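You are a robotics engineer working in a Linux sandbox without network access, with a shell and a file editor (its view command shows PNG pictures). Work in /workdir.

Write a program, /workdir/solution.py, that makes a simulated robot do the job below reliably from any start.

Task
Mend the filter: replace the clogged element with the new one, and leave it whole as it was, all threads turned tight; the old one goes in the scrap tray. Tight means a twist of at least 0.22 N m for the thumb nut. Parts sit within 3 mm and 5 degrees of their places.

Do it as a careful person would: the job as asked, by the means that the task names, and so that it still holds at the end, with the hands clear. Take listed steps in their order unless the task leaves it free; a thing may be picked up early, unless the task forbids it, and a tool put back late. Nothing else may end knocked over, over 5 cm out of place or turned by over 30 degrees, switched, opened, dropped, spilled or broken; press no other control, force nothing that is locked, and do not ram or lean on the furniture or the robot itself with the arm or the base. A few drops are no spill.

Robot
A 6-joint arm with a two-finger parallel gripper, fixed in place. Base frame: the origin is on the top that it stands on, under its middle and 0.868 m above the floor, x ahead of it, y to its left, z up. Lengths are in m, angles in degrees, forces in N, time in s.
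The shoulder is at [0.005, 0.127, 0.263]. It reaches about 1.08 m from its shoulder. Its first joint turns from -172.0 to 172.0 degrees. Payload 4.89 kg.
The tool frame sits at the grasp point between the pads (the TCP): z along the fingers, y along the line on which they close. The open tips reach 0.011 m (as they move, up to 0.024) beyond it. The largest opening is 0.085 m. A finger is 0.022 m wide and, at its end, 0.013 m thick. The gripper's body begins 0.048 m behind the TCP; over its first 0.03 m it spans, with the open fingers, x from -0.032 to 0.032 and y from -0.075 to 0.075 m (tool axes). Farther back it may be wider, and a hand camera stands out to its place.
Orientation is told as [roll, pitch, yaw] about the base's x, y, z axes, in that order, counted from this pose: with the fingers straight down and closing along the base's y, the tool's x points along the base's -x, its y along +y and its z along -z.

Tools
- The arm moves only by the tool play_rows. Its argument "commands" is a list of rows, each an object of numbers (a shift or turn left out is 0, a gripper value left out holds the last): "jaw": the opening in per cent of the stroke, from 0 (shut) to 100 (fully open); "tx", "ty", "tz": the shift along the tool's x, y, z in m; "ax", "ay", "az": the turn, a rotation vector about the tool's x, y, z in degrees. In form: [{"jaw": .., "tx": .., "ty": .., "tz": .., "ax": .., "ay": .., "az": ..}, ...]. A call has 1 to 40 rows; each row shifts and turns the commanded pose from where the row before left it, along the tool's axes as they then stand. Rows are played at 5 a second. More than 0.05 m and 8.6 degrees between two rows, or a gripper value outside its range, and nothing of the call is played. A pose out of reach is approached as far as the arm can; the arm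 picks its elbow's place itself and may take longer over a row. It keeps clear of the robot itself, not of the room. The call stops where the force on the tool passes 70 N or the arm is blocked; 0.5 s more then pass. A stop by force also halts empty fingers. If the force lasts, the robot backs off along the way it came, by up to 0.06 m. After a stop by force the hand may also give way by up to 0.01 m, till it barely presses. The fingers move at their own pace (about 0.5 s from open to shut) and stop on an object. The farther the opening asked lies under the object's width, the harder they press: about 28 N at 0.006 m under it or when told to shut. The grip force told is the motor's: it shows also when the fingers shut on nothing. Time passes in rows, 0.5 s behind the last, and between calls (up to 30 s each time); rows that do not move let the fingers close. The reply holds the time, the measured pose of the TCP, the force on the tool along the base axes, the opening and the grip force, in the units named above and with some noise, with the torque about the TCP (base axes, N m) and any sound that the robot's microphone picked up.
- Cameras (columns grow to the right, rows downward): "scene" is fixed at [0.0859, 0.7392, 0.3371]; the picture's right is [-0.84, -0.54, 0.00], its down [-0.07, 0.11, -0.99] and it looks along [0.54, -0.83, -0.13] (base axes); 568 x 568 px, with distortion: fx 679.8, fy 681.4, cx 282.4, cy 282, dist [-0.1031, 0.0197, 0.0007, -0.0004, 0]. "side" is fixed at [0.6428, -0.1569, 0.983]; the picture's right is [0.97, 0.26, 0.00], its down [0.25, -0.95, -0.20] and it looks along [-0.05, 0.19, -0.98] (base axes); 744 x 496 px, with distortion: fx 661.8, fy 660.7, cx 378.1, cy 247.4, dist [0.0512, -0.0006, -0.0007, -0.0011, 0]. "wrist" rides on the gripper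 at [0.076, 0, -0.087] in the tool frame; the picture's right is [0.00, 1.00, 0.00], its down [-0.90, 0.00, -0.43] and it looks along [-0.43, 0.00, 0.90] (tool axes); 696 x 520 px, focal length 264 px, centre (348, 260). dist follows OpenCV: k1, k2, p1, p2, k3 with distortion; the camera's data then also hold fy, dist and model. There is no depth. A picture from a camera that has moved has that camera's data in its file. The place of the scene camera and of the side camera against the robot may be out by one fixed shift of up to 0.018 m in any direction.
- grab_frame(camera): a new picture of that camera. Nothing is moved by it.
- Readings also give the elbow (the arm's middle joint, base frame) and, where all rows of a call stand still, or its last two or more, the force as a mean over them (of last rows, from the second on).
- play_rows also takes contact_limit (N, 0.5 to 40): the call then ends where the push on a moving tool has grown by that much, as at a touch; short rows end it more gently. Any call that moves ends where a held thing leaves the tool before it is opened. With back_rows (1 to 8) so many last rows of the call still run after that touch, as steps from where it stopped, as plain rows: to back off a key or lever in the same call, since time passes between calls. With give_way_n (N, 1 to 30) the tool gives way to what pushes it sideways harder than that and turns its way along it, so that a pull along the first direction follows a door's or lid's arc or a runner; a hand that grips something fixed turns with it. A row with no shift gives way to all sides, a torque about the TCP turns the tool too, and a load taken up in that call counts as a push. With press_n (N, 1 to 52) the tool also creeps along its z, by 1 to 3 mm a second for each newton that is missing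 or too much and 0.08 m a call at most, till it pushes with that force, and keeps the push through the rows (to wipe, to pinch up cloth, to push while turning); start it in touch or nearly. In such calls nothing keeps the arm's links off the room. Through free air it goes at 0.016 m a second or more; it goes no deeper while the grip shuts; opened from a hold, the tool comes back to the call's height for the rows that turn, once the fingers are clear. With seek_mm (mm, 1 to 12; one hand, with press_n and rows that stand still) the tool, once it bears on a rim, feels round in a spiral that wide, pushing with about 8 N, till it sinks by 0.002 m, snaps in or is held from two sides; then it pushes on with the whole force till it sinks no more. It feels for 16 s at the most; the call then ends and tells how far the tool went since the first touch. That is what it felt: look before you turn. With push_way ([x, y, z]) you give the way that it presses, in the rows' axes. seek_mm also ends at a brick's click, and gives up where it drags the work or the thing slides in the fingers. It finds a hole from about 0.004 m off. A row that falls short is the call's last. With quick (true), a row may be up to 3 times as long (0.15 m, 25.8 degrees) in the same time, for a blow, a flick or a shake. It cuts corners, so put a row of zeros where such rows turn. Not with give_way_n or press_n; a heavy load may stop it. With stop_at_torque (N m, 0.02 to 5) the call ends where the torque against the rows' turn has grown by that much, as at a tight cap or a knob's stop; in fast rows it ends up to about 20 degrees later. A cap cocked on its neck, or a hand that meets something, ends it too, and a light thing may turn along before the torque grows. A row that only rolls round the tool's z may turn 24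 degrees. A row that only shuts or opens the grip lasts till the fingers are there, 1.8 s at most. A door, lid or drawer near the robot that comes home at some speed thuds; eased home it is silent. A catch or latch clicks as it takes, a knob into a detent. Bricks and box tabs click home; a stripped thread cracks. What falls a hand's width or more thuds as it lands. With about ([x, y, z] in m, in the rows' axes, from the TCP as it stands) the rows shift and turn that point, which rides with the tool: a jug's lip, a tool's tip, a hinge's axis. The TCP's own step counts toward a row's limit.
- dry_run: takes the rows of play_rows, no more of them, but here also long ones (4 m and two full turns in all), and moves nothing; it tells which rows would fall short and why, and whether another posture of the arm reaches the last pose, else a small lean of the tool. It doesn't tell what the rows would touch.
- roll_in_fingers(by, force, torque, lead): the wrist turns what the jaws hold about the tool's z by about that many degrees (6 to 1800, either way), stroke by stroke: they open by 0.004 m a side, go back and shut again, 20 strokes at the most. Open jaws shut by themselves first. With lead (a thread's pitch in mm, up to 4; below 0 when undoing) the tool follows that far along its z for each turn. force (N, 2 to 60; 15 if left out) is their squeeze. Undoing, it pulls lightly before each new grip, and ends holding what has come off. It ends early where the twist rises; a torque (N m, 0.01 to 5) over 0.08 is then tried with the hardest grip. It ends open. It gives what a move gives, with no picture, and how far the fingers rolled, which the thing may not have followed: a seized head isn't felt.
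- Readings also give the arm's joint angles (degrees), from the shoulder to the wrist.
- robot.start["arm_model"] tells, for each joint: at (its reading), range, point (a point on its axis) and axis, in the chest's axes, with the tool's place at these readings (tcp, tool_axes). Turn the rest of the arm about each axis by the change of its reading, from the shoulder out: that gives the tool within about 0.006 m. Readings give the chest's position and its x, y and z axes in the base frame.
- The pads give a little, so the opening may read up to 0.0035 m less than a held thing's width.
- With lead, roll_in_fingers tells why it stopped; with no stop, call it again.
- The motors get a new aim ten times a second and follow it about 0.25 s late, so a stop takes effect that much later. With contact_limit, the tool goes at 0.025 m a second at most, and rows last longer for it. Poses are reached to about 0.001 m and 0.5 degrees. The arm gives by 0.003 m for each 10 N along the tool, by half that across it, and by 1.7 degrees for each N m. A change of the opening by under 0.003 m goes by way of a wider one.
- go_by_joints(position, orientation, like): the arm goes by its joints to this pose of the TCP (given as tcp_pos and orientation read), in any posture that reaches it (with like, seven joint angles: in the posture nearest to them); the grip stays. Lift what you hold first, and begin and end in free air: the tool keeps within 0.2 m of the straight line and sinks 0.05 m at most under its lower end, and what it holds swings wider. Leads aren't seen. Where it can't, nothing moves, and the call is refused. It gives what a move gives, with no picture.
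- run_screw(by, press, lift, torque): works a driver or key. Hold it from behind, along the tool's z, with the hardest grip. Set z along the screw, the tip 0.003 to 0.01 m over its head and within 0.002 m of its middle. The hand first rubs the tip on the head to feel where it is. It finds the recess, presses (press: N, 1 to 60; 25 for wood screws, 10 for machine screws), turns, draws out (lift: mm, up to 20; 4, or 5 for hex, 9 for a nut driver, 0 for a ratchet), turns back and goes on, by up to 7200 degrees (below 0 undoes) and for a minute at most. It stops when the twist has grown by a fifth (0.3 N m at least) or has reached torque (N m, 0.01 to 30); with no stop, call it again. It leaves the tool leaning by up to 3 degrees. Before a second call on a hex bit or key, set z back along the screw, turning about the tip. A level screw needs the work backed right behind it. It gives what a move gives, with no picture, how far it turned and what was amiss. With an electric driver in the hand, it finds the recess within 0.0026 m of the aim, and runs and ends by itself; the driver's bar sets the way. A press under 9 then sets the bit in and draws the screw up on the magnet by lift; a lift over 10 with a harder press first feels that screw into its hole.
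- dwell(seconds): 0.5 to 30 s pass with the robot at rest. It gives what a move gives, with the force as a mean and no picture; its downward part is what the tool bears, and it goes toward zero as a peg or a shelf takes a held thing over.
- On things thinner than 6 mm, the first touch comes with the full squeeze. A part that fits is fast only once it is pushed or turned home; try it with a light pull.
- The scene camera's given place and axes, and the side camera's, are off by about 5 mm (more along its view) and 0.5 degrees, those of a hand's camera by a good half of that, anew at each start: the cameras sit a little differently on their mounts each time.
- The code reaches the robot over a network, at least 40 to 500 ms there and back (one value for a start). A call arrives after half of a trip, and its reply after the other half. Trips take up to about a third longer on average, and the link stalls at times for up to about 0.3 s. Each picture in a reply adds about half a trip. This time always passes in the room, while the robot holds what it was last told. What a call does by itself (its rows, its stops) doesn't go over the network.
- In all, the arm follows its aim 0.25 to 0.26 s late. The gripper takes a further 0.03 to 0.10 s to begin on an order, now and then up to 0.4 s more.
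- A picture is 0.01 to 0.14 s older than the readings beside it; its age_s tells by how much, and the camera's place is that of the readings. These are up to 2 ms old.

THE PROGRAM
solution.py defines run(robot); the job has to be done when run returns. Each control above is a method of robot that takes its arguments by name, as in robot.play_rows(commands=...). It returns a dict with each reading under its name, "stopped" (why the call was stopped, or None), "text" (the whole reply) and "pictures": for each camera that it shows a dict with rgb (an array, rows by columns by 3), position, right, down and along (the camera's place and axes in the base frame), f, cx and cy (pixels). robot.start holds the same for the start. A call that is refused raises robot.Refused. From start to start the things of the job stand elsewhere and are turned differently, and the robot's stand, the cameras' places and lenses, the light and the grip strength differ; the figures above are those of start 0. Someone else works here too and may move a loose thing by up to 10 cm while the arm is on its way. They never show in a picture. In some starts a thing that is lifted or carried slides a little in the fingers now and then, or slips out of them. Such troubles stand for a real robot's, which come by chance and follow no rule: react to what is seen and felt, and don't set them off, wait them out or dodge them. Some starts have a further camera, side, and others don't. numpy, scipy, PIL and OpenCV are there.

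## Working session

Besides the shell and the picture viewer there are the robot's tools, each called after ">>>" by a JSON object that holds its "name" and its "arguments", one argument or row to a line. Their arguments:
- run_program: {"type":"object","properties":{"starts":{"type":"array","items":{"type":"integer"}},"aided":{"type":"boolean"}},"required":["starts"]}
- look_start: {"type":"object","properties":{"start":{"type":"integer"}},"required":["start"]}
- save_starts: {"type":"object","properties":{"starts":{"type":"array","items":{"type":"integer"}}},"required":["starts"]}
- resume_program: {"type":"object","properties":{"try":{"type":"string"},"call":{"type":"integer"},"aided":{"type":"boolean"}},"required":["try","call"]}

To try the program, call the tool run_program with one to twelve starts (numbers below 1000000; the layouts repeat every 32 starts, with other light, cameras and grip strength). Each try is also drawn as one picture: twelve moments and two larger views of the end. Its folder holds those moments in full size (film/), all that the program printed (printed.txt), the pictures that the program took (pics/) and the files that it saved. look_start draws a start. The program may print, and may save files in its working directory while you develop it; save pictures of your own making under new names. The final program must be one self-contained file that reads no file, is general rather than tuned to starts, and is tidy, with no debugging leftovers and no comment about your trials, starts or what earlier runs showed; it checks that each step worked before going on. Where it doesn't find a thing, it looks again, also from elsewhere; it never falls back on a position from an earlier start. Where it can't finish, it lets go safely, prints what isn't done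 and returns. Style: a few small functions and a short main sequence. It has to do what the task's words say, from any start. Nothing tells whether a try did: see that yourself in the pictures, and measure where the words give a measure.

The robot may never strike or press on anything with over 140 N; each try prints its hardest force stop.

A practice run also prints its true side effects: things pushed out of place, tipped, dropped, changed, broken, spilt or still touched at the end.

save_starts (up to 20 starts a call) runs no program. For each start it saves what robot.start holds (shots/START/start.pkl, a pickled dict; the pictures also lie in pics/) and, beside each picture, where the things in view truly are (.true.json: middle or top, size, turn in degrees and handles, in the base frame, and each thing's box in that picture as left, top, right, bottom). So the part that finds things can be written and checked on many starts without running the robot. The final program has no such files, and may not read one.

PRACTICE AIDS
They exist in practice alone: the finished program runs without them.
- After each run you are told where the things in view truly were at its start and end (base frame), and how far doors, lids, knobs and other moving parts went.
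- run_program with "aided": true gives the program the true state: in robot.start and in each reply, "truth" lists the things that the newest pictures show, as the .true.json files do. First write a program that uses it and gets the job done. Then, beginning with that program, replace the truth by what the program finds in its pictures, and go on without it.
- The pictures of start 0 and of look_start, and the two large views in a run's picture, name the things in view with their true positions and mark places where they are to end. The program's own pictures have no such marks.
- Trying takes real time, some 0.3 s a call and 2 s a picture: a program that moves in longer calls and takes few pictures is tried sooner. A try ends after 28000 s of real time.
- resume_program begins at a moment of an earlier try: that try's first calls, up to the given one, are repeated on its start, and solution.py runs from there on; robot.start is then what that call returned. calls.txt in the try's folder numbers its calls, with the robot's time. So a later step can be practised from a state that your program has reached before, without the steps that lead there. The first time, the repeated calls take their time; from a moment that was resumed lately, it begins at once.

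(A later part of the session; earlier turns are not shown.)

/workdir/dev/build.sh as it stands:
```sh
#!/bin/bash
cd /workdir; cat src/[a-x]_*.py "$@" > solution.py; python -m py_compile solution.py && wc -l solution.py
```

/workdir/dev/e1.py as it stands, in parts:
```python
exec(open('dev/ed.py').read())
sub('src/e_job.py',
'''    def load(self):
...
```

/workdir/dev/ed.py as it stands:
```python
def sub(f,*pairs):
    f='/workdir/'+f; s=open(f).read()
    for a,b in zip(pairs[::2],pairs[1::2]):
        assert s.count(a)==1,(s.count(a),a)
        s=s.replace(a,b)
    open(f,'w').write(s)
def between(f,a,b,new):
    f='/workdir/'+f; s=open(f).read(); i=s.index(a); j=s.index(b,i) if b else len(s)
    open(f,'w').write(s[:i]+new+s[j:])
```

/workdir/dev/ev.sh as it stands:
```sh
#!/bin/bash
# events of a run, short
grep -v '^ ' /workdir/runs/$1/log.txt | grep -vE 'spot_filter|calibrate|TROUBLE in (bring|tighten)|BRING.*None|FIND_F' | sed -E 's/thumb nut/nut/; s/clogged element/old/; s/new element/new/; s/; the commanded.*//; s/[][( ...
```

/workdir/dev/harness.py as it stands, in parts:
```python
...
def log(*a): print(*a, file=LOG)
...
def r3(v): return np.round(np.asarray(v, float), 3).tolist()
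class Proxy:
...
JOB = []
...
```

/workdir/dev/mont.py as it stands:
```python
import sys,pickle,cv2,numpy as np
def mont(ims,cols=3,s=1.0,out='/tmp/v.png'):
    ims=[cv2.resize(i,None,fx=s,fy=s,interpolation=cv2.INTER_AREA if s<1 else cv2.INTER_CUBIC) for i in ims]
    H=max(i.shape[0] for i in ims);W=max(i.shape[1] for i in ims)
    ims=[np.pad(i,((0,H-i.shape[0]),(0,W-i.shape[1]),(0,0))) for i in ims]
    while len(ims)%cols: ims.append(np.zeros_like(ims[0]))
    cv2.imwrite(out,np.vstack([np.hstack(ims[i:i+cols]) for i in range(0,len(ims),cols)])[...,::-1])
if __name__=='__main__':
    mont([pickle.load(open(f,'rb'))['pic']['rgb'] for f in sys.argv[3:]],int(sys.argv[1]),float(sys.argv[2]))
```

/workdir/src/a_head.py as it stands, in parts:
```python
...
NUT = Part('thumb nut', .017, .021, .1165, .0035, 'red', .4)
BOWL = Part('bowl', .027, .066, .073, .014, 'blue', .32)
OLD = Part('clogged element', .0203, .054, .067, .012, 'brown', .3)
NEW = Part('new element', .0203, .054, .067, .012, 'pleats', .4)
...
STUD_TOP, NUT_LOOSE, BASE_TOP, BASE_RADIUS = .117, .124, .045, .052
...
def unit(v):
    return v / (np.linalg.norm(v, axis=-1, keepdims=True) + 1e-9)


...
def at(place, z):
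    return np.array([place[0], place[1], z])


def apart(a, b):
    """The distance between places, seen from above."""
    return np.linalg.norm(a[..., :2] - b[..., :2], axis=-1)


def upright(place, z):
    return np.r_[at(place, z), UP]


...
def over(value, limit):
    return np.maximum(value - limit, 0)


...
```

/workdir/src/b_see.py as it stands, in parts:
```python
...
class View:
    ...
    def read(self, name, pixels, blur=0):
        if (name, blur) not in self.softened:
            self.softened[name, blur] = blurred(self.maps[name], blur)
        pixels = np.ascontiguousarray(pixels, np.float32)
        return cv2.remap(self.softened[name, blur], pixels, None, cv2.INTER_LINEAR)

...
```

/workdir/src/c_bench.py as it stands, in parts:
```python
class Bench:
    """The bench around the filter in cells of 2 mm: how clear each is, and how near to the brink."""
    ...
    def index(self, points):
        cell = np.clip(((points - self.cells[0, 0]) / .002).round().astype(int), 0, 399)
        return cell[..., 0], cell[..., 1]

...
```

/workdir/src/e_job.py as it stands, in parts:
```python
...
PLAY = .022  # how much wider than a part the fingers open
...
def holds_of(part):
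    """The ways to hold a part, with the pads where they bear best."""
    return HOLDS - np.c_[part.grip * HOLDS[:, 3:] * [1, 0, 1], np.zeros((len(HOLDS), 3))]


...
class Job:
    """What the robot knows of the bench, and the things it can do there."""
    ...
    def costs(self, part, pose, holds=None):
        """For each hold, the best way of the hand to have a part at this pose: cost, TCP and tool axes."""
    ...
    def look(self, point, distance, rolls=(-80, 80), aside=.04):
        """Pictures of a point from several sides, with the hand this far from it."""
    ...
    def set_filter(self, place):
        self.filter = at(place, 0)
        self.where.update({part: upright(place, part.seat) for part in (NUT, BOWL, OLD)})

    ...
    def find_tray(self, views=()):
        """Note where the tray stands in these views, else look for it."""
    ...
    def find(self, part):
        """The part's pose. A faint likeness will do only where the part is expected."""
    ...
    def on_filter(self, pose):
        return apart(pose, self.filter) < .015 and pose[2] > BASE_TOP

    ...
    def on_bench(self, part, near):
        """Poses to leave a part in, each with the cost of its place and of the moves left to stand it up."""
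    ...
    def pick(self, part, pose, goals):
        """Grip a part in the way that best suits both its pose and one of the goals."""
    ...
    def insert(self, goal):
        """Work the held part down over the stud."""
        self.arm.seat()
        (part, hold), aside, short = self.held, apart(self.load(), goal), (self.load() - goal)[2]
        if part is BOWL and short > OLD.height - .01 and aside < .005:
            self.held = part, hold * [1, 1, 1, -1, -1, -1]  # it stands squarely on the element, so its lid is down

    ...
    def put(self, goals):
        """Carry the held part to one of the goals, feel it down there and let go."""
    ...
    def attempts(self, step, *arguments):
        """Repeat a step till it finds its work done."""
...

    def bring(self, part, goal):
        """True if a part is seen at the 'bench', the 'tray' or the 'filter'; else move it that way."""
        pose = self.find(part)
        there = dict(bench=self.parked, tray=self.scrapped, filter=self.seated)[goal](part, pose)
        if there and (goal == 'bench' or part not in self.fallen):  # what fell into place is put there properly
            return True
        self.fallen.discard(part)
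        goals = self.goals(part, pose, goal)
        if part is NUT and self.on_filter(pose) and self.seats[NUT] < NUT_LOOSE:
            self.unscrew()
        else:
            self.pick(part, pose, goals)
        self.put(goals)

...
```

```bash
cd /workdir && cp dev/final_039.py solution.py; for r in runs/042_*; do echo $r $(grep -c DROPPED $r/log.txt); grep -E 'LEANT|HARDEST|Traceback' $r/log.txt; done
```

```text
runs/042_start290 2
runs/042_start293 2
runs/042_start297 1
runs/042_start300 2
runs/042_start307 2
runs/042_start311 2
runs/042_start313 2
runs/042_start316 2
```

```bash
cd /workdir && dev/ev.sh 042_start293 150 | sed -n '12,60p'; grep -E "contact_limit': 5" runs/042_start293/log.txt | tail -11 | cut -c1-170; python - <<'E'
exec(open('dev/lib.py').read())
fs=sorted(glob.glob('runs/042_start293/pics/*_wrist.png'))
ims=[cv2.imread(f)[...,::-1] for f in [fs[-i] for i in (29,28,25,13,4,1)]]
mont(ims,3,.7)
E
```

```text
FIT has_slid bowl 52 0 0 .3 .71 err .2 .6 1.9 tilt 0/0
FIT has_slid bowl 52 .7 -1.2 -2.8 .8 err .9 -.7 -1.2 tilt 0/0
PUT .382 -.394 .034 .001 .002 1.0 0 -.3 -59.9
SPOT bowl 59 61 .382 -.395 .033 0 0 1.0 .67 err .5 0 0 tilt 0/0 12s
BRING bowl bench True
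SPOT old 63 65 .485 -.506 .066 0 0 1.0 .73 err .7 -.1 -1.1 tilt 0/0 4s
PICK old .1 .1 -60.1 hold -.001 0 .021 0 0 -1.0 err .7 1.0 .5 tilt 0/0
DROPPED shift 10 .486 -.507 .173
TROUBLE in put the held thing left the tool
SPOT old 80 82 .485 -.507 .066 0 0 1.0 .71 err .2 -1.1 -1.2 tilt 0/0 7s
SPOT old 84 86 .486 -.507 .066 0 0 1.0 .5 err 1.1 -.6 -.8 tilt 0/0 4s
PICK old -.1 -.3 -59.9 hold 0 0 .022 0 0 -1.0 err -.6 -.2 .3 tilt 0/0
DROPPED travel 3 .553 -.569 .16
TROUBLE in put the held thing left the tool
SPOT old 102 104 .544 -.549 .02 -.571 .788 .231 .6 err .8 .6 -3.9 tilt 77/100 5s
SPOT old 106 108 .544 -.55 .024 -.58 .815 0 .5 err .6 .2 -.5 tilt 90/100 15s
FIT pick old 112 .8 .9 0 .57 err 1.4 1.1 -3.7 tilt 90/100
TROUBLE in pick something is in the way of the fingers at the old
SPOT old 119 121 .543 -.55 .024 -.601 .799 0 .45 err .1 .2 0 tilt 90/100 10s
FIT pick old 125 1.7 -.5 0 .61 err 1.8 -.4 -3.7 tilt 90/100
TROUBLE in pick something is in the way of the fingers at the old
SPOT old 132 134 .544 -.549 .023 -.59 .807 0 .53 err .6 .7 -1.1 tilt 90/100 7s
FIT pick old 138 1.6 -.3 0 .39 err 2.3 .3 -3.7 tilt 90/100
TROUBLE in pick something is in the way of the fingers at the old
SPOT old 145 147 .544 -.549 .023 -.588 .809 0 .48 err 1.3 .6 -1.3 tilt 90/100 10s
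FIT pick old 151 -.8 -2.3 0 .45 err .5 -1.7 -3.7 tilt 90/100
TROUBLE in pick something is in the way of the fingers at the old
SPOT old 158 160 .543 -.55 .025 -.59 .808 0 .45 err .8 .7 .9 tilt 90/100 8s
FIT pick old 164 4.4 -1.1 0 .33 err 5.2 -.4 -3.7 tilt 90/100
TROUBLE in pick something is in the way of the fingers at the old
SPOT old 171 173 .543 -.55 .023 -.597 .803 0 .46 err 1.5 .7 -.6 tilt 90/100 9s
FIT pick old 177 1.7 -.3 0 .39 err 3.2 .4 -3.7 tilt 90/100
TROUBLE in pick something is in the way of the fingers at the old
SPOT old 184 186 .543 -.549 .024 -.577 .817 0 .43 err -.3 .9 -.4 tilt 90/100 5s
FIT pick old 190 2.6 -1.8 0 .4 err 2.4 -1.0 -3.7 tilt 90/100
TROUBLE in pick something is in the way of the fingers at the old
SPOT old 197 199 .544 -.55 .024 -.578 .816 0 .44 err 1.5 -.2 -.2 tilt 90/100 11s
FIT pick old 203 -1.2 .5 0 .46 err .3 .3 -3.7 tilt 90/100
TROUBLE in pick something is in the way of the fingers at the old
SPOT old 210 212 .542 -.55 .023 -.578 .816 0 .46 err -1.3 .1 -1.0 tilt 90/100 5s
FIT pick old 216 4.2 -1.0 0 .2 err 2.9 -.9 -3.7 tilt 90/100
TROUBLE in pick something is in the way of the fingers at the old
SPOT old 223 225 .544 -.55 .024 -.612 .791 0 .46 err .8 0 -.4 tilt 90/100 8s
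FIT pick old 229 3.5 -.8 0 .16 err 4.3 -.8 -3.7 tilt 90/100
TROUBLE in pick something is in the way of the fingers at the old
 91 play {'contact_limit': 5} 10 t 417.9 [0.4844, -0.505, 0.0887] [0.0, -0.2, -59.9] F [-0.5, -0.8, -0.2] 0.01 gap 0.0632 j [-61.6, 37.7, -1.8]   
 114 play {'contact_limit': 5} 14 t 471.7 [0.5419, -0.5531, 0.0645] [16.2, 19.3, -48.9] F [-0.3, -0.9, 2.2] -0.01 gap 0.0632 j [-63.2, 57.2, -13.7]   stopped in row 9: th
 127 play {'contact_limit': 5} 13 t 499.2 [0.5316, -0.5403, 0.0654] [15.2, 9.5, -50.7] F [0.7, 0.6, 0.9] 0.01 gap 0.0625 j [-63.9, 49.6, -13.4]   stopped in row 8: the fo
 140 play {'contact_limit': 5} 15 t 529.1 [0.5302, -0.5471, 0.057] [31.6, 17.4, -43.3] F [0.3, -0.4, 1.6] 0.01 gap 0.0624 j [-67.4, 58.2, -24.9]   stopped in row 13: the 
 153 play {'contact_limit': 5} 17 t 558.0 [0.5401, -0.5377, 0.0813] [-15.9, 19.1, -59.6] F [-1.2, 1.1, -0.1] 0.0 gap 0.0624 j [-54.2, 55.7, 5.2]   stopped in row 9: the f
 166 play {'contact_limit': 5} 24 t 588.7 [0.5359, -0.5499, 0.0535] [30.2, -8.6, -58.8] F [0.1, 0.0, 1.2] 0.01 gap 0.0626 j [-70.0, 47.5, -13.1]   stopped in row 22: the 
 179 play {'contact_limit': 5} 23 t 619.2 [0.5336, -0.5535, 0.0526] [30.0, -0.1, -53.5] F [-0.1, 0.3, 2.4] -0.03 gap 0.0625 j [-69.5, 49.9, -18.2]   stopped in row 21: th
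 192 play {'contact_limit': 5} 24 t 651.5 [0.5327, -0.5499, 0.0555] [30.4, 8.4, -49.8] F [-0.1, -0.8, 1.5] 0.03 gap 0.0634 j [-68.7, 52.8, -20.8]   stopped in row 21: the
 205 play {'contact_limit': 5} 20 t 680.9 [0.5437, -0.5533, 0.0747] [-0.4, 30.1, -54.9] F [-0.4, -0.3, 1.4] 0.02 gap 0.063 j [-58.6, 64.7, -3.2]   stopped in row 11: the 
 218 play {'contact_limit': 5} 25 t 712.1 [0.5287, -0.5485, 0.05] [44.8, 0.1, -54.6] F [0.3, -0.3, 0.3] 0.0 gap 0.0632 j [-73.6, 52.3, -26.0]   stopped in row 23: the for
 231 play {'contact_limit': 5} 25 t 743.0 [0.5283, -0.5455, 0.057] [45.4, -7.3, -59.6] F [-0.7, -0.2, 0.7] 0.01 gap 0.0631 j [-74.6, 49.4, -21.3]   stopped in row 21: the
```

View /tmp/v.png

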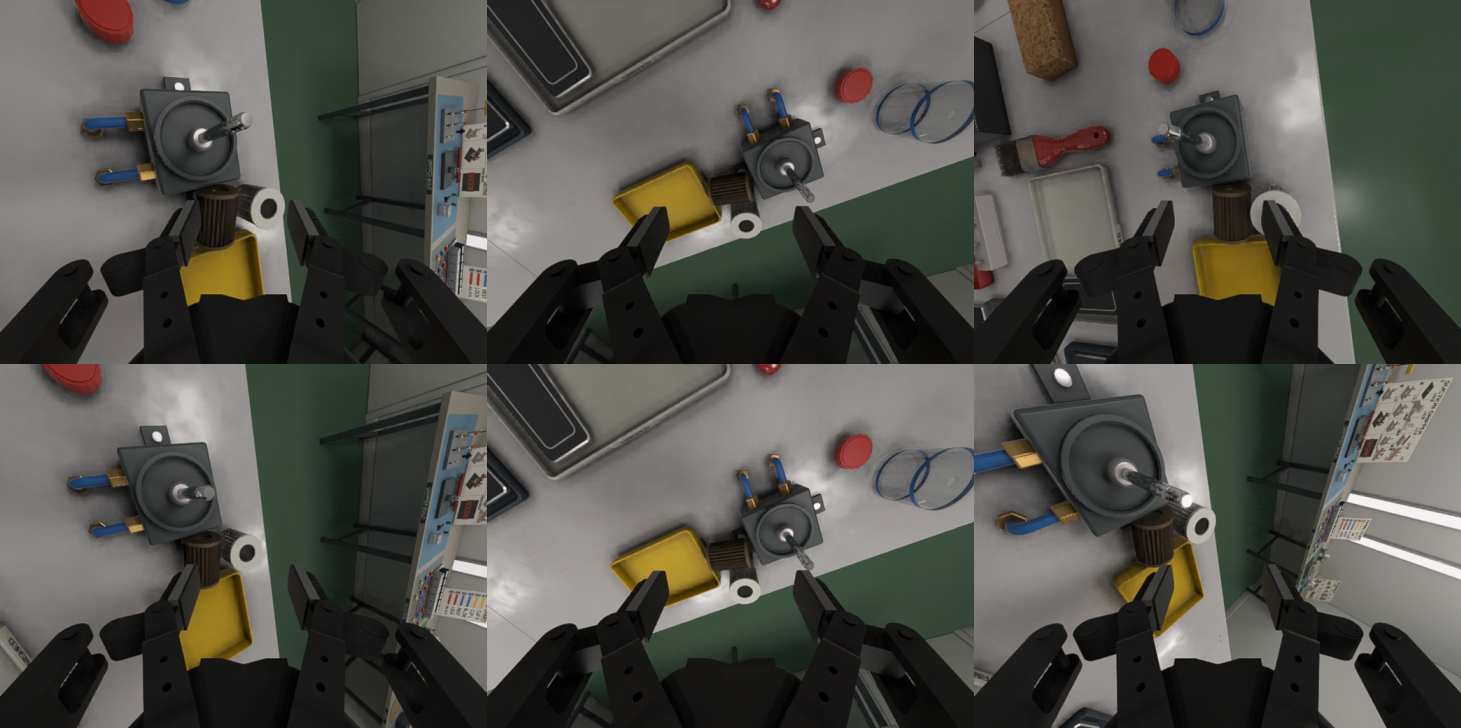

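```bash
cd /workdir && dev/ev.sh 042_start297 150 | tail -12; grep -B4 -A1 DROPPED runs/042_start297/log.txt | cut -c1-170; python - <<'E'
import sys; sys.path.insert(0,'dev')
from ed import *
sub('src/e_job.py',
"""    def bring(self, part, goal):
""","""    def make_room(self, part):
        \"\"\"Move aside any loose part that is right beside this one.\"\"\"
        for other, pose in list(self.where.items()):
            if other is part or self.on_filter(pose) or apart(pose, self.where[part]) > .15:
                continue
            pose = self.find(other)
            if apart(pose, self.where[part]) < part.radius + other.radius + PLAY:
                self.felt, goals = [], self.on_bench(other, pose)
                self.pick(other, pose, goals)
                self.put(goals)

    def bring(self, part, goal):
""",
"""        pose = self.find(part)
        there =""","""        if self.felt and not self.on_filter(self.where[part]):
            self.make_room(part)
        pose = self.find(part)
        there =""")
E
dev/build.sh dev/harness.py dev/drop2.py
```

```text
FIT has_slid nut 31 .7 -.2 1.7 .62 err -.3 .9 -.6 tilt 2/0
PUT .907 .057 .01 -.001 -.003 1.0 .2 -.1 -14.7
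SPOT nut 38 40 .905 .055 .01 0 0 1.0 .83 err -1.0 -1.0 -.5 tilt 0/0 25s
BRING nut bench True
SPOT bowl 42 44 .799 .015 .072 0 0 1.0 .4 err -.7 -.4 -.5 tilt 0/0 5s
PICK bowl .1 0 -15.0 hold -.001 0 .024 0 0 -1.0 err -.2 .4 .3 tilt 0/0
DROPPED travel 3 .88 -.003 .192
TROUBLE in put the held thing left the tool
SPOT bowl 59 61 .789 .077 .062 .909 -.079 .409 .14 err -418.7 -13.4 34.3 tilt 66/90 2s
SPOT bowl 63 65 1.203 .088 .033 .587 .81 0 .79 err -5.0 -1.7 5.4 tilt 90/90 10s
SPOT bowl 67 69 1.206 .09 .027 .59 .807 0 .81 err -2.1 -.2 -1.0 tilt 90/90 8s
TROUBLE in pick the bowl is out of reach
 50 play {'contact_limit': 20} 25 t 325.5 [0.7988, 0.0156, 0.2203] [0.1, 0.0, -15.0] F [0.6, -0.2, 0.0] 0.02 gap 0.0555 j [-9.2, 37.6, 5.8]   
 51 play  6 t 327.6 [0.8804, -0.0027, 0.1714] [-0.1, 0.2, -14.9] F [-0.2, 1.4, -0.1] 0.0 gap 0.0633 j [-9.6, 52.0, 5.4]   
 52 play  1 t 328.6 [0.8808, -0.0026, 0.1911] [0.0, 0.1, -15.0] F [0.3, -0.2, 0.3] 0.0 gap 0.0633 j [-9.6, 51.1, 5.4]   
 53 play  2 t 330.2 [0.8805, -0.0027, 0.1915] [-0.5, -0.2, -14.9] F [0.5, 0.3, 0.2] 0.0 gap 0.0 j [-9.5, 50.9, 5.5]   
DROPPED travel 3 [0.88, -0.003, 0.192]
TROUBLE in put the held thing left the tool
1110 solution.py
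```

>>> {"name": "run_program", "arguments": {
  "starts": [293,311],
  "aided": true
}}

```text
start 293: the program ran to its end; ended at 803 s after 214 calls; force stops 0; side effects: filter new on the floor; picture: runs/043_start293/film.png
truly, at the start (base frame, m): element middle [0.567, -0.491, 0.027], turned -49.0 degrees; filter bowl middle [0.484, -0.506, 0.073], turned 135.0 degrees; thumb nut middle [0.484, -0.506, 0.116], turned 135.0 degrees; clogged element middle [0.484, -0.506, 0.067], turned 135.0 degrees; scrap tray top [0.608, -0.622, 0.004], turned 135.0 degrees; gauge lift lever middle [0.05, -0.646, 0.148], turned to -0.0 degrees (shut 0.0, open 50.0); gauge plunger middle [0.071, -0.693, 0.069], slid to -0.0 (shut 0.0, open 0.026); sanding block middle [0.191, -0.516, 0.015], turned 139.0 degrees; chip brush middle [0.269, -0.658, 0.008], turned -135.0 degrees; bench scale middle [-0.099, -0.552, 0.009], turned 135.0 degrees; emergency stop middle [0.082, -0.932, 0.1], slid to 0.0 (shut 0.0, open 0.008); sponge middle [0.078, -0.403, 0.016]; bench scale tare button middle [-0.077, -0.452, 0.019], slid to -0.0 (shut 0.0, open 0.002); engraving bit middle [0.208, -0.858, 0.032], turned 135.0 degrees; engraving bit middle [0.231, -0.881, 0.032], turned 135.0 degrees; bit block middle [0.219, -0.87, 0.012], turned 135.0 degrees
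truly, at the end (base frame, m): element middle [0.965, -0.331, -0.848], turned -103.0 degrees; filter bowl middle [0.405, -0.394, 0.033], turned 138.0 degrees; thumb nut middle [0.381, -0.467, 0.011], turned -59.0 degrees; clogged element middle [0.61, -0.621, 0.031], turned 107.0 degrees; scrap tray top [0.608, -0.622, 0.004], turned 135.0 degrees; engraved plate middle [0.449, -0.803, 0.008], turned 136.0 degrees; outfeed tray middle [0.396, -0.75, 0.007], turned 135.0 degrees; black plate middle [0.542, -0.895, 0.008], turned 135.0 degrees; engraving bit middle [0.253, -0.904, 0.032], turned 135.0 degrees; engraving bit middle [0.231, -0.881, 0.032], turned 135.0 degrees; black plate middle [0.594, -0.948, 0.008], turned 133.0 degrees; infeed tray middle [0.594, -0.948, 0.007], turned 135.0 degrees; engraving bit middle [0.208, -0.858, 0.032], turned 135.0 degrees; bit block middle [0.219, -0.87, 0.012], turned 135.0 degrees; buffer tray middle [0.41, -1.032, 0.007], turned 135.0 degrees; chip brush middle [0.269, -0.658, 0.008], turned -135.0 degrees
truly, parts that move: gauge lift lever turns from 0 (shut) to 50 (open) degrees: -0 at the start, -0 to -0 on the way, -0 at the end; gauge plunger slides from 0 (shut) to 26 (open) mm: -0 at the start, -0 to -0 on the way, -0 at the end; emergency stop slides from 0 (shut) to 8 (open) mm: 0 at the start, 0 to 0 on the way, 0 at the end; bench scale tare button slides from 0 (shut) to 2 (open) mm: -0 at the start, -0 to -0 on the way, -0 at the end; top tool cabinet drawer slides from 0 (shut) to 375 (open) mm: 0 at the start, 0 to 0 on the way, -0 at the end; second tool cabinet drawer slides from 0 (shut) to 375 (open) mm: 0 at the start, 0 to 0 on the way, 0 at the end; third tool cabinet drawer slides from 0 (shut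) to 375 (open) mm: 0 at the start, 0 to 0 on the way, 0 at the end
Trying again: the held thing left the tool
Trying again: the held thing left the tool
Trying again: stopped in row 11: the held thing left the tool; the commanded pose is now the measured one
Stopped: the new element is not to be seen. Not done: fitting the new element, fitting the bowl, fitting and tightening the nut, checking the scrap tray

start 311: the program ran to its end; ended at 924 s after 238 calls; force stops 0; side effects: none; picture: runs/043_start311/film.png
truly, at the start (base frame, m): element middle [0.59, 0.078, 0.027], turned -143.0 degrees; filter bowl middle [0.7, 0.085, 0.073], turned 180.0 degrees; thumb nut middle [0.7, 0.085, 0.116], turned 180.0 degrees; clogged element middle [0.7, 0.085, 0.067], turned 180.0 degrees; scrap tray top [0.87, 0.09, 0.004], turned 180.0 degrees; gauge lift lever middle [0.492, -0.322, 0.148], turned to -0.0 degrees (shut 0.0, open 50.0); gauge plunger middle [0.54, -0.34, 0.069], slid to -0.0 (shut 0.0, open 0.026); sanding block middle [0.5, -0.13, 0.015], turned -176.0 degrees; chip brush middle [0.655, -0.175, 0.008], turned -90.0 degrees; emergency stop middle [0.717, -0.501, 0.1], slid to 0.0 (shut 0.0, open 0.008); engraving bit middle [0.754, -0.36, 0.032], turned 180.0 degrees; sponge middle [0.34, -0.13, 0.016]; engraving bit middle [0.786, -0.36, 0.032], turned 180.0 degrees; bench scale middle [0.32, -0.36, 0.009], turned 180.0 degrees; bit block middle [0.77, -0.36, 0.012], turned 180.0 degrees; bench scale tare button middle [0.265, -0.274, 0.019], slid to -0.0 (shut 0.0, open 0.002)
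truly, at the end (base frame, m): element middle [0.7, 0.085, 0.067], turned -143.0 degrees; filter bowl middle [0.7, 0.084, 0.073], turned 8.0 degrees; thumb nut middle [0.7, 0.085, 0.116], turned -29.0 degrees; clogged element middle [0.865, 0.087, 0.031], turned -180.0 degrees; scrap tray top [0.87, 0.09, 0.004], turned 180.0 degrees; scrap tray middle [0.87, 0.09, 0.011], turned 180.0 degrees; engraved plate middle [0.885, -0.15, 0.008], turned -179.0 degrees; outfeed tray middle [0.81, -0.15, 0.007], turned 180.0 degrees; black plate middle [1.016, -0.15, 0.008], turned -180.0 degrees; black plate middle [1.09, -0.15, 0.008], turned 178.0 degrees; chip brush middle [0.655, -0.175, 0.008], turned -90.0 degrees; infeed tray middle [1.09, -0.15, 0.007], turned 180.0 degrees; top tool cabinet drawer middle [0.715, 0.058, -0.169], slid to 0.0 (shut 0.0, open 0.375); black plate middle [1.165, -0.15, 0.008], turned -179.0 degrees; sanding block middle [0.5, -0.132, 0.015], turned -177.0 degrees; engraving bit middle [0.818, -0.36, 0.032], turned 180.0 degrees
truly, parts that move: gauge lift lever turns from 0 (shut) to 50 (open) degrees: -0 at the start, -0 to -0 on the way, -0 at the end; gauge plunger slides from 0 (shut) to 26 (open) mm: -0 at the start, -0 to -0 on the way, -0 at the end; emergency stop slides from 0 (shut) to 8 (open) mm: 0 at the start, 0 to 0 on the way, 0 at the end; bench scale tare button slides from 0 (shut) to 2 (open) mm: -0 at the start, -0 to -0 on the way, -0 at the end; top tool cabinet drawer slides from 0 (shut) to 375 (open) mm: 0 at the start, 0 to 0 on the way, 0 at the end; second tool cabinet drawer slides from 0 (shut) to 375 (open) mm: 0 at the start, 0 to 0 on the way, 0 at the end
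Trying again: the held thing left the tool
Trying again: the held thing left the tool
The filter is mended.
```

```bash
cd /workdir && cp dev/final_039.py solution.py; for r in runs/043_*; do echo $r; grep -E 'LEANT|HARDEST|Traceback' $r/log.txt; dev/ev.sh ${r#runs/} 110 | grep -vE 'FIT|BRING' | grep -A9 'in the way' | head -24; done
```

```text
runs/043_start293
runs/043_start311
```

```bash
cd /workdir && grep -B7 -A4 'TROUBLE in put stopped in row 11' runs/043_start293/log.txt | cut -c1-200; echo; grep -h -B1 'left the tool; the' runs/0[1-4]*/log.txt | grep -E '^ [0-9]+ play.*stopped' | wc -l;  for f in runs/0[2-4]*/log.txt; do grep -B1 -E '^ [0-9]+ play.*held thing left' $f | grep -E '^ [0-9]+ play.*stopped' | sed "s|^|${f:5:12}|" | sed -E 's/F \[.*stopped in//; s/: the held.*//' | cut -c1-130; done
```

```text
FIT pick new element [134] [0.4, -1.1, 0.0] 0.89 err [0.8, -1.9, 0.0] tilt 0/0
 135 play  1 t 523.8 [0.567, -0.4926, 0.0886] [0.1, 0.0, -15.1] F [0.0, -0.7, 0.2] 0.01 gap 0.0627 j [-55.1, 42.7, -40.0]   
 136 play {'contact_limit': 5} 10 t 526.4 [0.5671, -0.4915, 0.052] [0.1, 0.0, -15.1] F [-1.2, -0.9, -0.1] 0.02 gap 0.0627 j [-55.1, 45.9, -40.0]   
 137 play  2 t 528.1 [0.5673, -0.4917, 0.0524] [0.1, -0.1, -15.1] F [-0.4, 0.2, 2.5] 0.0 gap 0.0393 j [-55.1, 45.9, -40.1]   
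FIT centre_hold new element [138] [-2.6, 0.7, -0.0] 0.67 err [-1.2, 1.8, 0.4] tilt 0/0
PICK ('new element', [0.1, -0.1, -15.1], 'hold', [0.002, 0.0, 0.025, 0.0, -0.0, -1.0], 'err [-1.3, 1.8, 0.4] tilt 0/0')
 139 play  11 t 531.5 [0.5037, -0.5048, 0.2096] [-0.1, -0.3, -49.0] F [0.1, 0.7, -0.4] 0.03 gap 0.0 j [-60.1, 29.6, -11.1] thud  stopped in row 11: the held thing left the tool; the commanded pose is 
TROUBLE in put stopped in row 11: the held thing left the tool; the commanded pose is now the measured one
TROUBLE in bring stopped in row 11: the held thing left the tool; the commanded pose is now the measured one
 140 play  2 t 532.9 [0.5041, -0.5033, 0.2083] [-0.1, -0.3, -49.0] F [0.7, 0.0, -0.4] -0.01 gap 0.0629 j [-60.1, 29.6, -11.1]   
 141 play  1 t 533.8 [0.5046, -0.5032, 0.2284] [-0.2, -0.5, -49.0] F [-0.3, 0.2, 0.2] 0.03 gap 0.0629 j [-60.1, 28.4, -11.1]   
 142 dwel {'seconds': 2} 0 t 536.4 [0.5047, -0.5033, 0.2282] [-0.1, -0.4, -49.0] F [0.4, -0.5, -0.7] -0.04 gap 0.0629 j [-60.1, 28.4, -11.1]   

17
023_start136 49 play  9 t 295.2 [0.7413, 0.0317, 0.1714] [0.0, 0.5, -8.2]  row 7
027_start158 143 play  15 t 475.6 [0.0352, 0.5399, 0.0817] [-0.1, 0.2, 109.5]  row 8
029_start173 117 play  13 t 472.8 [0.9297, 0.0212, 0.1277] [0.3, -20.4, -5.7]  row 8
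031_start162 150 play  20 t 582.8 [0.4765, -0.0165, 0.135] [25.5, 30.9, 40.8]  row 8
031_start162 169 play  23 t 632.6 [0.4723, 0.0107, 0.0954] [41.9, -4.2, 27.6]  row 13
033_start179 74 play {'contact_limit': 20} 18 t 387.8 [0.7016, 0.084, 0.1534] [0.1, -0.1, 0.1]  row 15
035_start183 121 play  10 t 497.8 [0.6348, 0.0553, 0.1604] [0.3, -0.3, -5.3]  row 9
038_start179 30 play  23 t 260.2 [0.6542, 0.0742, 0.1605] [0.2, 0.1, 78.1]  row 12
042_start316 74 play  4 t 384.0 [-0.0327, 0.5877, 0.1035] [0.1, 0.2, 89.9]  row 4
043_start293 139 play  11 t 531.5 [0.5037, -0.5048, 0.2096] [-0.1, -0.3, -49.0]  row 11
```

```bash
cd /workdir && grep -E '^SURVEY' runs/042_start293/log.txt; grep -E '^ (9[6-9]|10[01]) ' runs/042_start293/log.txt | cut -c1-100; python - <<'E'
import re
l=[x for x in open('/workdir/runs/042_start293/log.txt') if x.startswith('SURVEY')][0]
f,_,sh,_=eval(l[7:])
open('/workdir/dev/wedge.py','w').write(f'''

def run(robot):
    job = Job(Proxy(robot)); JOB.append(job)
    job.set_filter(np.array({f})); job.camera_shift = np.array({sh}) / 1000
    job.where = {{NUT: upright([.382, -.466], .0105), BOWL: upright([.382, -.395], .033), NEW: upright([.567, -.491], .027), OLD: upright([.553, -.569], .13)}}
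    views = job.look(job.filter, .3, (-85, 85), aside=0)
    job.bench = Bench(job.filter, views); job.find_tray(views); job.fallen.add(OLD); job.seats[NUT] = NUT_LOOSE
    for step in (job.bring, OLD, 'tray'), (job.bring, NEW, 'filter'), (job.bring, BOWL, 'filter'):
        job.attempts(*step)
''')
E
dev/build.sh dev/harness.py dev/wedge.py
```

```text
SURVEY ([0.485, -0.505, 0.0], 'shift', [0.5, 2.7, -3.1], 'err [1.0, 0.9, 0.5] tilt 0/0')
 96 play  2 t 429.2 [0.5526, -0.5689, 0.1597] [-0.1, 0.0, -59.8] F [0.5, 0.0, 0.7] -0.03 gap 0.0 j [
 97 play  2 t 430.7 [0.5526, -0.5689, 0.1596] [-0.1, 0.0, -59.8] F [0.8, 0.1, -0.1] -0.01 gap 0.0631
 98 play  1 t 431.5 [0.5515, -0.5686, 0.1772] [-0.1, 0.0, -59.8] F [0.1, 0.1, 0.1] 0.01 gap 0.0631 j
 99 dwel {'seconds': 2} 0 t 434.1 [0.5516, -0.5687, 0.1771] [-0.1, 0.0, -59.8] F [0.1, 0.4, 0.5] 0.0
 100 play  2 t 435.3 [0.5516, -0.5687, 0.1771] [-0.1, 0.0, -59.8] F [-0.3, 0.8, 0.6] 0.0 gap 0.085 j
 101 play  13 t 438.5 [0.5833, -0.5444, 0.2481] [0.1, 0.1, -139.3] F [-0.5, -0.1, -0.9] -0.02 gap 0.
1094 solution.py
```

>>> {"name": "resume_program", "arguments": {
  "try": "042_start293",
  "call": 100,
  "aided": true
}}

```text
start 293: the program crashed; ended at 770 s after 172 calls; force stops 0; side effects: none; picture: runs/044_start293/film.png
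truly, at the start (base frame, m): element middle [0.567, -0.491, 0.027], turned -49.0 degrees; filter bowl middle [0.484, -0.506, 0.073], turned 135.0 degrees; thumb nut middle [0.484, -0.506, 0.116], turned 135.0 degrees; clogged element middle [0.484, -0.506, 0.067], turned 135.0 degrees; scrap tray top [0.608, -0.622, 0.004], turned 135.0 degrees; gauge lift lever middle [0.05, -0.646, 0.148], turned to -0.0 degrees (shut 0.0, open 50.0); gauge plunger middle [0.071, -0.693, 0.069], slid to -0.0 (shut 0.0, open 0.026); sanding block middle [0.191, -0.516, 0.015], turned 139.0 degrees; chip brush middle [0.269, -0.658, 0.008], turned -135.0 degrees; bench scale middle [-0.099, -0.552, 0.009], turned 135.0 degrees; emergency stop middle [0.082, -0.932, 0.1], slid to 0.0 (shut 0.0, open 0.008); sponge middle [0.078, -0.403, 0.016]; bench scale tare button middle [-0.077, -0.452, 0.019], slid to -0.0 (shut 0.0, open 0.002); engraving bit middle [0.208, -0.858, 0.032], turned 135.0 degrees; engraving bit middle [0.231, -0.881, 0.032], turned 135.0 degrees; bit block middle [0.219, -0.87, 0.012], turned 135.0 degrees
truly, at the end (base frame, m): element middle [0.571, -0.52, 0.027], turned -48.0 degrees; filter bowl middle [0.492, -0.502, 0.087], turned -16.0 degrees; thumb nut middle [0.382, -0.471, 0.011], turned 117.0 degrees; clogged element middle [0.487, -0.505, 0.069], turned 36.0 degrees; scrap tray top [0.608, -0.622, 0.004], turned 135.0 degrees; scrap tray middle [0.608, -0.622, 0.011], turned 135.0 degrees; outfeed tray middle [0.396, -0.75, 0.007], turned 135.0 degrees; chip brush middle [0.269, -0.658, 0.008], turned -135.0 degrees; top tool cabinet drawer middle [0.476, -0.535, -0.169], slid to 0.0 (shut 0.0, open 0.375); sanding block middle [0.191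, -0.516, 0.015], turned 139.0 degrees; engraved plate middle [0.449, -0.803, 0.008], turned 136.0 degrees; black plate middle [0.542, -0.895, 0.008], turned 135.0 degrees; second tool cabinet drawer middle [0.476, -0.535, -0.268], slid to 0.0 (shut 0.0, open 0.375); sponge middle [0.078, -0.403, 0.016]
truly, parts that move: gauge lift lever turns from 0 (shut) to 50 (open) degrees: -0 at the start, -0 to -0 on the way, -0 at the end; gauge plunger slides from 0 (shut) to 26 (open) mm: -0 at the start, -0 to -0 on the way, -0 at the end; emergency stop slides from 0 (shut) to 8 (open) mm: 0 at the start, 0 to 0 on the way, 0 at the end; bench scale tare button slides from 0 (shut) to 2 (open) mm: -0 at the start, -0 to -0 on the way, -0 at the end; top tool cabinet drawer slides from 0 (shut) to 375 (open) mm: 0 at the start, 0 to 0 on the way, 0 at the end; second tool cabinet drawer slides from 0 (shut) to 375 (open) mm: 0 at the start, 0 to 0 on the way, 0 at the end; third tool cabinet drawer slides from 0 (shut) to 375 (open) mm: 0 at the start, 0 to 0 on the way, 0 at the end
Trying again: something is in the way of the fingers at the clogged element
Trying again: something is in the way of the fingers at the clogged element
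Trying again: something is in the way of the fingers at the clogged element
Trying again: the fingers missed the clogged element
Trying again: the fingers missed the clogged element
Trying again: something is in the way of the fingers at the clogged element
Trying again: something is in the way of the fingers at the clogged element
Trying again: something is in the way of the fingers at the clogged element
Trying again: the fingers missed the clogged element
Trying again: the fingers missed the clogged element
Trying again: the fingers missed the clogged element
Trying again: the fingers missed the clogged element
Traceback (most recent call last):
  File "solution.py", line 1094, in run
    job.attempts(*step)
    ~~~~~~~~~~~~^^^^^^^
  File "solution.py", line 954, in attempts
    raise Trouble('too many attempts')
<run_path>.Trouble: too many attempts
```

```bash
cd /workdir && cp dev/final_039.py solution.py; grep -E 'LEANT|HARDEST|Traceback' runs/044*/log.txt; dev/ev.sh 044_start293 110 | grep -vE 'FIT' | head -40
```

```text
SPOT old 7 9 .481 -.5 .067 .364 -.118 .924 .14 err -5.8 3.5 -1.5 tilt 22/7 4s
SPOT old 11 13 .466 -.504 .036 .289 -.138 .947 .14 err -20.9 .2 -32.8 tilt 19/7 5s
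SPOT old 15 17 .487 -.506 .066 .149 .13 .98 .29 err -.3 -1.9 -3.3 tilt 11/7 5s
SPOT old 19 21 .486 -.505 .068 .161 .106 .981 .27 err -1.4 -1.1 -.8 tilt 11/7 4s
TROUBLE in pick something is in the way of the fingers at the old
SPOT old 31 33 .482 -.511 .068 .298 .348 .889 .25 err -5.1 -7.1 -1.0 tilt 27/7 4s
TROUBLE in pick something is in the way of the fingers at the old
SPOT old 43 45 .485 -.506 .068 .143 .105 .984 .28 err -1.6 -1.7 -1.3 tilt 10/7 3s
TROUBLE in pick something is in the way of the fingers at the old
SPOT old 55 57 .486 -.506 .068 .147 .12 .982 .26 err -.8 -2.0 -1.0 tilt 11/7 3s
TROUBLE in pick the fingers missed the old
SPOT old 69 71 .486 -.506 .069 .194 .146 .97 .25 err -.6 -2.3 .1 tilt 14/7 3s
TROUBLE in pick the fingers missed the old
SPOT old 83 85 .484 -.512 .069 .307 .337 .89 .27 err -3.1 -7.0 -.1 tilt 27/7 4s
TROUBLE in pick something is in the way of the fingers at the old
SPOT old 95 97 .487 -.508 .067 .184 .1 .978 .27 err -.3 -2.6 -2.4 tilt 12/7 4s
TROUBLE in pick something is in the way of the fingers at the old
SPOT old 107 109 .483 -.512 .069 .357 .267 .895 .24 err -4.5 -6.5 .5 tilt 26/7 4s
TROUBLE in pick something is in the way of the fingers at the old
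SPOT old 119 121 .486 -.507 .069 .181 .108 .978 .27 err -1.3 -2.0 .1 tilt 12/7 4s
TROUBLE in pick the fingers missed the old
SPOT old 133 135 .486 -.508 .068 .178 .152 .972 .28 err -1.1 -4.0 -1.5 tilt 14/7 4s
TROUBLE in pick the fingers missed the old
SPOT old 147 149 .485 -.508 .069 .195 .177 .965 .27 err -1.8 -2.9 .4 tilt 15/6 3s
TROUBLE in pick the fingers missed the old
SPOT old 161 163 .487 -.507 .067 .172 .098 .98 .26 err .3 -1.9 -2.5 tilt 11/7 3s
TROUBLE in pick the fingers missed the old
```

View /workdir/runs/044_start293/film.png

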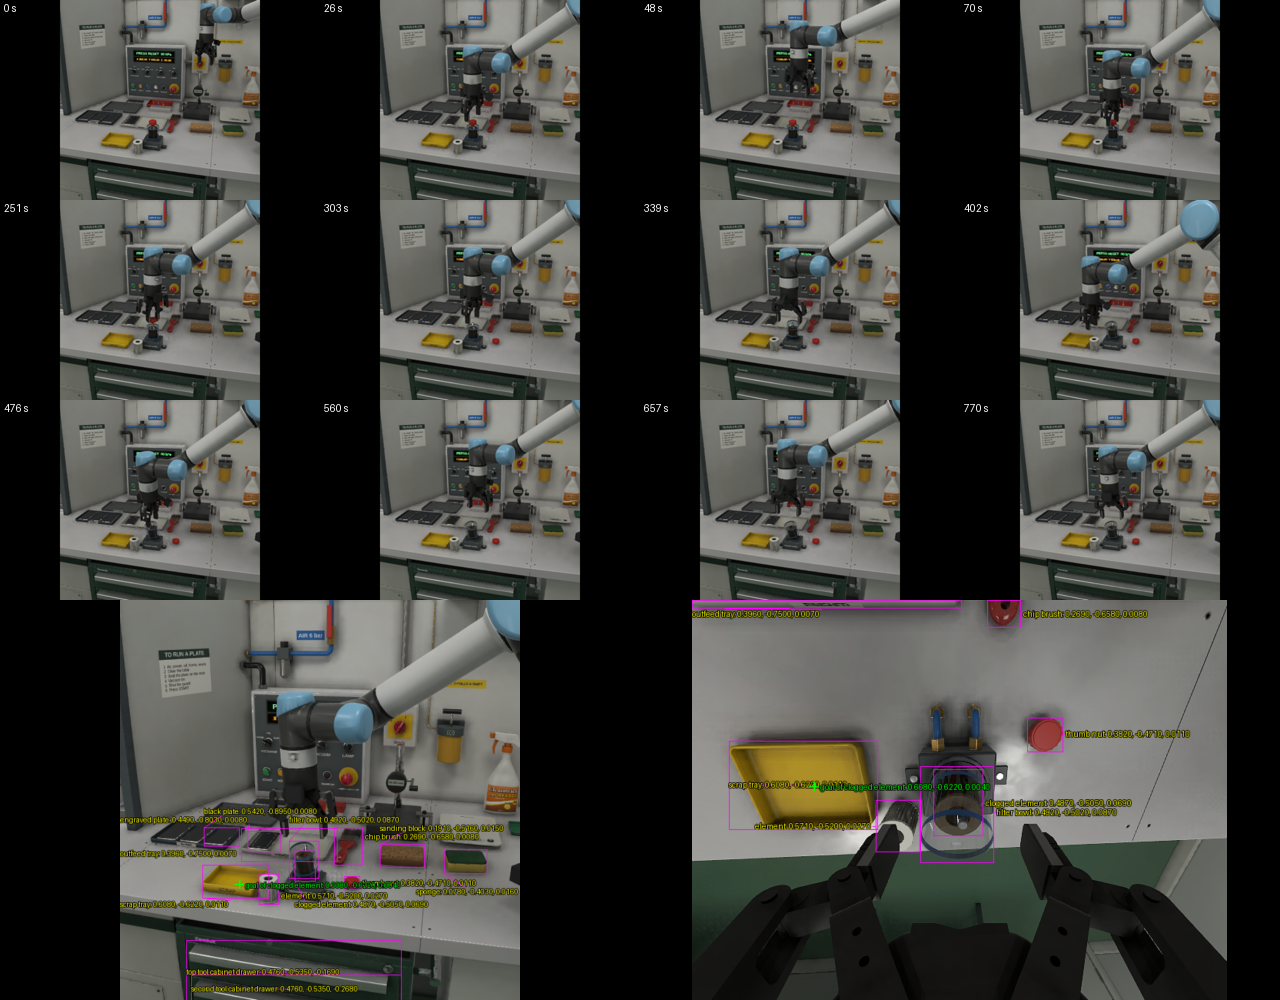

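```bash
cd /workdir && cat > dev/wedge.py <<'E'


# ======== dev: stands the bowl against the new element, and forgets that
_bring = Job.bring
STAGED = []
def bring(self, part, goal):
    if part is NEW and not STAGED:
        STAGED.append(1)
        new, bowl = self.find(NEW), self.find(BOWL)
        _, (tcp,), (axes,) = self.costs(NEW, new, holds_of(NEW)[14 * 12][None])
        spots = [upright(new[:3] + way * .052 * axes[:, 1], .033) for way in (1, -1)]
        goals = [(max(spots, key=lambda p: -self.bench.brink[self.bench.index(p[:3])] - 9 * over(.095, apart(p, self.filter))), 0)]
        self.pick(BOWL, bowl, goals); self.put(goals); self.where[BOWL] = upright(goals[0][0][:3] + .08 * unit(at(bowl - new, 0)), .033)
        log('STAGED', r3(goals[0][0]), r3(new))
    return _bring(self, part, goal)
Job.bring = bring
E
dev/build.sh dev/harness.py dev/wedge.py
```

```text
1100 solution.py
```

>>> {"name": "run_program", "arguments": {
  "starts": [322,332],
  "aided": true
}}

```text
start 322: the program ran to its end; ended at 935 s after 234 calls; force stops 0; side effects: none; picture: runs/045_start322/film.png
truly, at the start (base frame, m): element middle [0.437, 0.003, 0.027], turned -120.0 degrees; filter bowl middle [0.65, 0.035, 0.073], turned 180.0 degrees; thumb nut middle [0.65, 0.035, 0.116], turned 180.0 degrees; clogged element middle [0.65, 0.035, 0.067], turned 180.0 degrees; scrap tray top [0.82, 0.04, 0.004], turned 180.0 degrees
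truly, at the end (base frame, m): element middle [0.65, 0.034, 0.067], turned -150.0 degrees; filter bowl middle [0.649, 0.035, 0.073], turned 179.0 degrees; thumb nut middle [0.65, 0.035, 0.116], turned 139.0 degrees; clogged element middle [0.816, 0.038, 0.031], turned -165.0 degrees; scrap tray top [0.82, 0.04, 0.004], turned 180.0 degrees; scrap tray middle [0.82, 0.04, 0.011], turned 180.0 degrees; engraved plate middle [0.835, -0.2, 0.008], turned -179.0 degrees; outfeed tray middle [0.76, -0.2, 0.007], turned 180.0 degrees; black plate middle [0.966, -0.2, 0.008], turned -180.0 degrees; chip brush middle [0.605, -0.225, 0.008], turned -90.0 degrees; black plate middle [1.04, -0.2, 0.008], turned 178.0 degrees; infeed tray middle [1.04, -0.2, 0.007], turned 180.0 degrees; top tool cabinet drawer middle [0.665, 0.008, -0.169], slid to 0.0 (shut 0.0, open 0.375); sanding block middle [0.45, -0.18, 0.015], turned -176.0 degrees; engraving bit middle [0.768, -0.41, 0.032], turned 180.0 degrees; engraving bit middle [0.736, -0.41, 0.032], turned 180.0 degrees
truly, parts that move: top tool cabinet drawer slides from 0 (shut) to 375 (open) mm: 0 at the start, 0 to 0 on the way, 0 at the end; second tool cabinet drawer slides from 0 (shut) to 375 (open) mm: 0 at the start, 0 to 0 on the way, 0 at the end; gauge lift lever turns from 0 (shut) to 50 (open) degrees: -0 at the start, -0 to -0 on the way, -0 at the end; gauge plunger slides from 0 (shut) to 26 (open) mm: -0 at the start, -0 to -0 on the way, -0 at the end; third tool cabinet drawer slides from 0 (shut) to 375 (open) mm: 0 at the start, 0 to 0 on the way, 0 at the end; bench scale tare button slides from 0 (shut) to 2 (open) mm: -0 at the start, -0 to -0 on the way, -0 at the end
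Trying again: something is in the way of the fingers at the new element
The filter is mended.

start 332: the program ran to its end; ended at 1310 s after 343 calls; force stops 0; side effects: none; picture: runs/045_start332/film.png
truly, at the start (base frame, m): element middle [0.525, 0.123, 0.027], turned 106.0 degrees; filter bowl middle [0.7, 0.085, 0.073], turned -180.0 degrees; thumb nut middle [0.7, 0.085, 0.116], turned -180.0 degrees; clogged element middle [0.7, 0.085, 0.067], turned -180.0 degrees; scrap tray top [0.87, 0.09, 0.004], turned -180.0 degrees; gauge lift lever middle [0.492, -0.321, 0.148], turned to -0.0 degrees (shut 0.0, open 50.0); sanding block middle [0.5, -0.13, 0.015], turned -176.0 degrees; chip brush middle [0.655, -0.175, 0.008], turned -90.0 degrees; gauge plunger middle [0.54, -0.34, 0.069], slid to -0.0 (shut 0.0, open 0.026); outfeed tray middle [0.81, -0.15, 0.007], turned 180.0 degrees; sponge middle [0.34, -0.13, 0.016]; engraving bit middle [0.754, -0.36, 0.032], turned -180.0 degrees; engraved plate middle [0.885, -0.15, 0.008], turned -179.0 degrees; engraving bit middle [0.786, -0.36, 0.032], turned -180.0 degrees; bit block middle [0.77, -0.36, 0.012], turned -180.0 degrees; engraving bit middle [0.818, -0.36, 0.032], turned -180.0 degrees
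truly, at the end (base frame, m): element middle [0.7, 0.085, 0.067], turned 107.0 degrees; filter bowl middle [0.699, 0.085, 0.073], turned 166.0 degrees; thumb nut middle [0.7, 0.085, 0.116], turned -133.0 degrees; clogged element middle [0.861, 0.086, 0.031], turned 180.0 degrees; scrap tray top [0.87, 0.09, 0.004], turned 180.0 degrees; scrap tray middle [0.87, 0.09, 0.011], turned 180.0 degrees; engraved plate middle [0.885, -0.15, 0.008], turned -179.0 degrees; outfeed tray middle [0.81, -0.15, 0.007], turned 180.0 degrees; black plate middle [1.016, -0.15, 0.008], turned -179.0 degrees; chip brush middle [0.655, -0.175, 0.008], turned -90.0 degrees; black plate middle [1.09, -0.15, 0.008], turned 178.0 degrees; infeed tray middle [1.09, -0.15, 0.007], turned -180.0 degrees; top tool cabinet drawer middle [0.715, 0.059, -0.169], slid to 0.0 (shut 0.0, open 0.375); black plate middle [1.165, -0.15, 0.008], turned -179.0 degrees; sanding block middle [0.5, -0.13, 0.015], turned -176.0 degrees; engraving bit middle [0.818, -0.36, 0.032], turned -180.0 degrees
truly, parts that move: gauge lift lever turns from 0 (shut) to 50 (open) degrees: -0 at the start, -0 to -0 on the way, -0 at the end; gauge plunger slides from 0 (shut) to 26 (open) mm: -0 at the start, -0 to -0 on the way, -0 at the end; top tool cabinet drawer slides from 0 (shut) to 375 (open) mm: 0 at the start, 0 to 0 on the way, 0 at the end; second tool cabinet drawer slides from 0 (shut) to 375 (open) mm: 0 at the start, 0 to 0 on the way, 0 at the end; third tool cabinet drawer slides from 0 (shut) to 375 (open) mm: 0 at the start, 0 to 0 on the way, 0 at the end; bench scale tare button slides from 0 (shut) to 2 (open) mm: -0 at the start, -0 to -0 on the way, -0 at the end
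Trying again: something is in the way of the fingers at the new element
Trying again: stopped in row 7: the held thing left the tool; the commanded pose is now the measured one
Trying again: stopped in row 8: the held thing left the tool; the commanded pose is now the measured one
The filter is mended.
```

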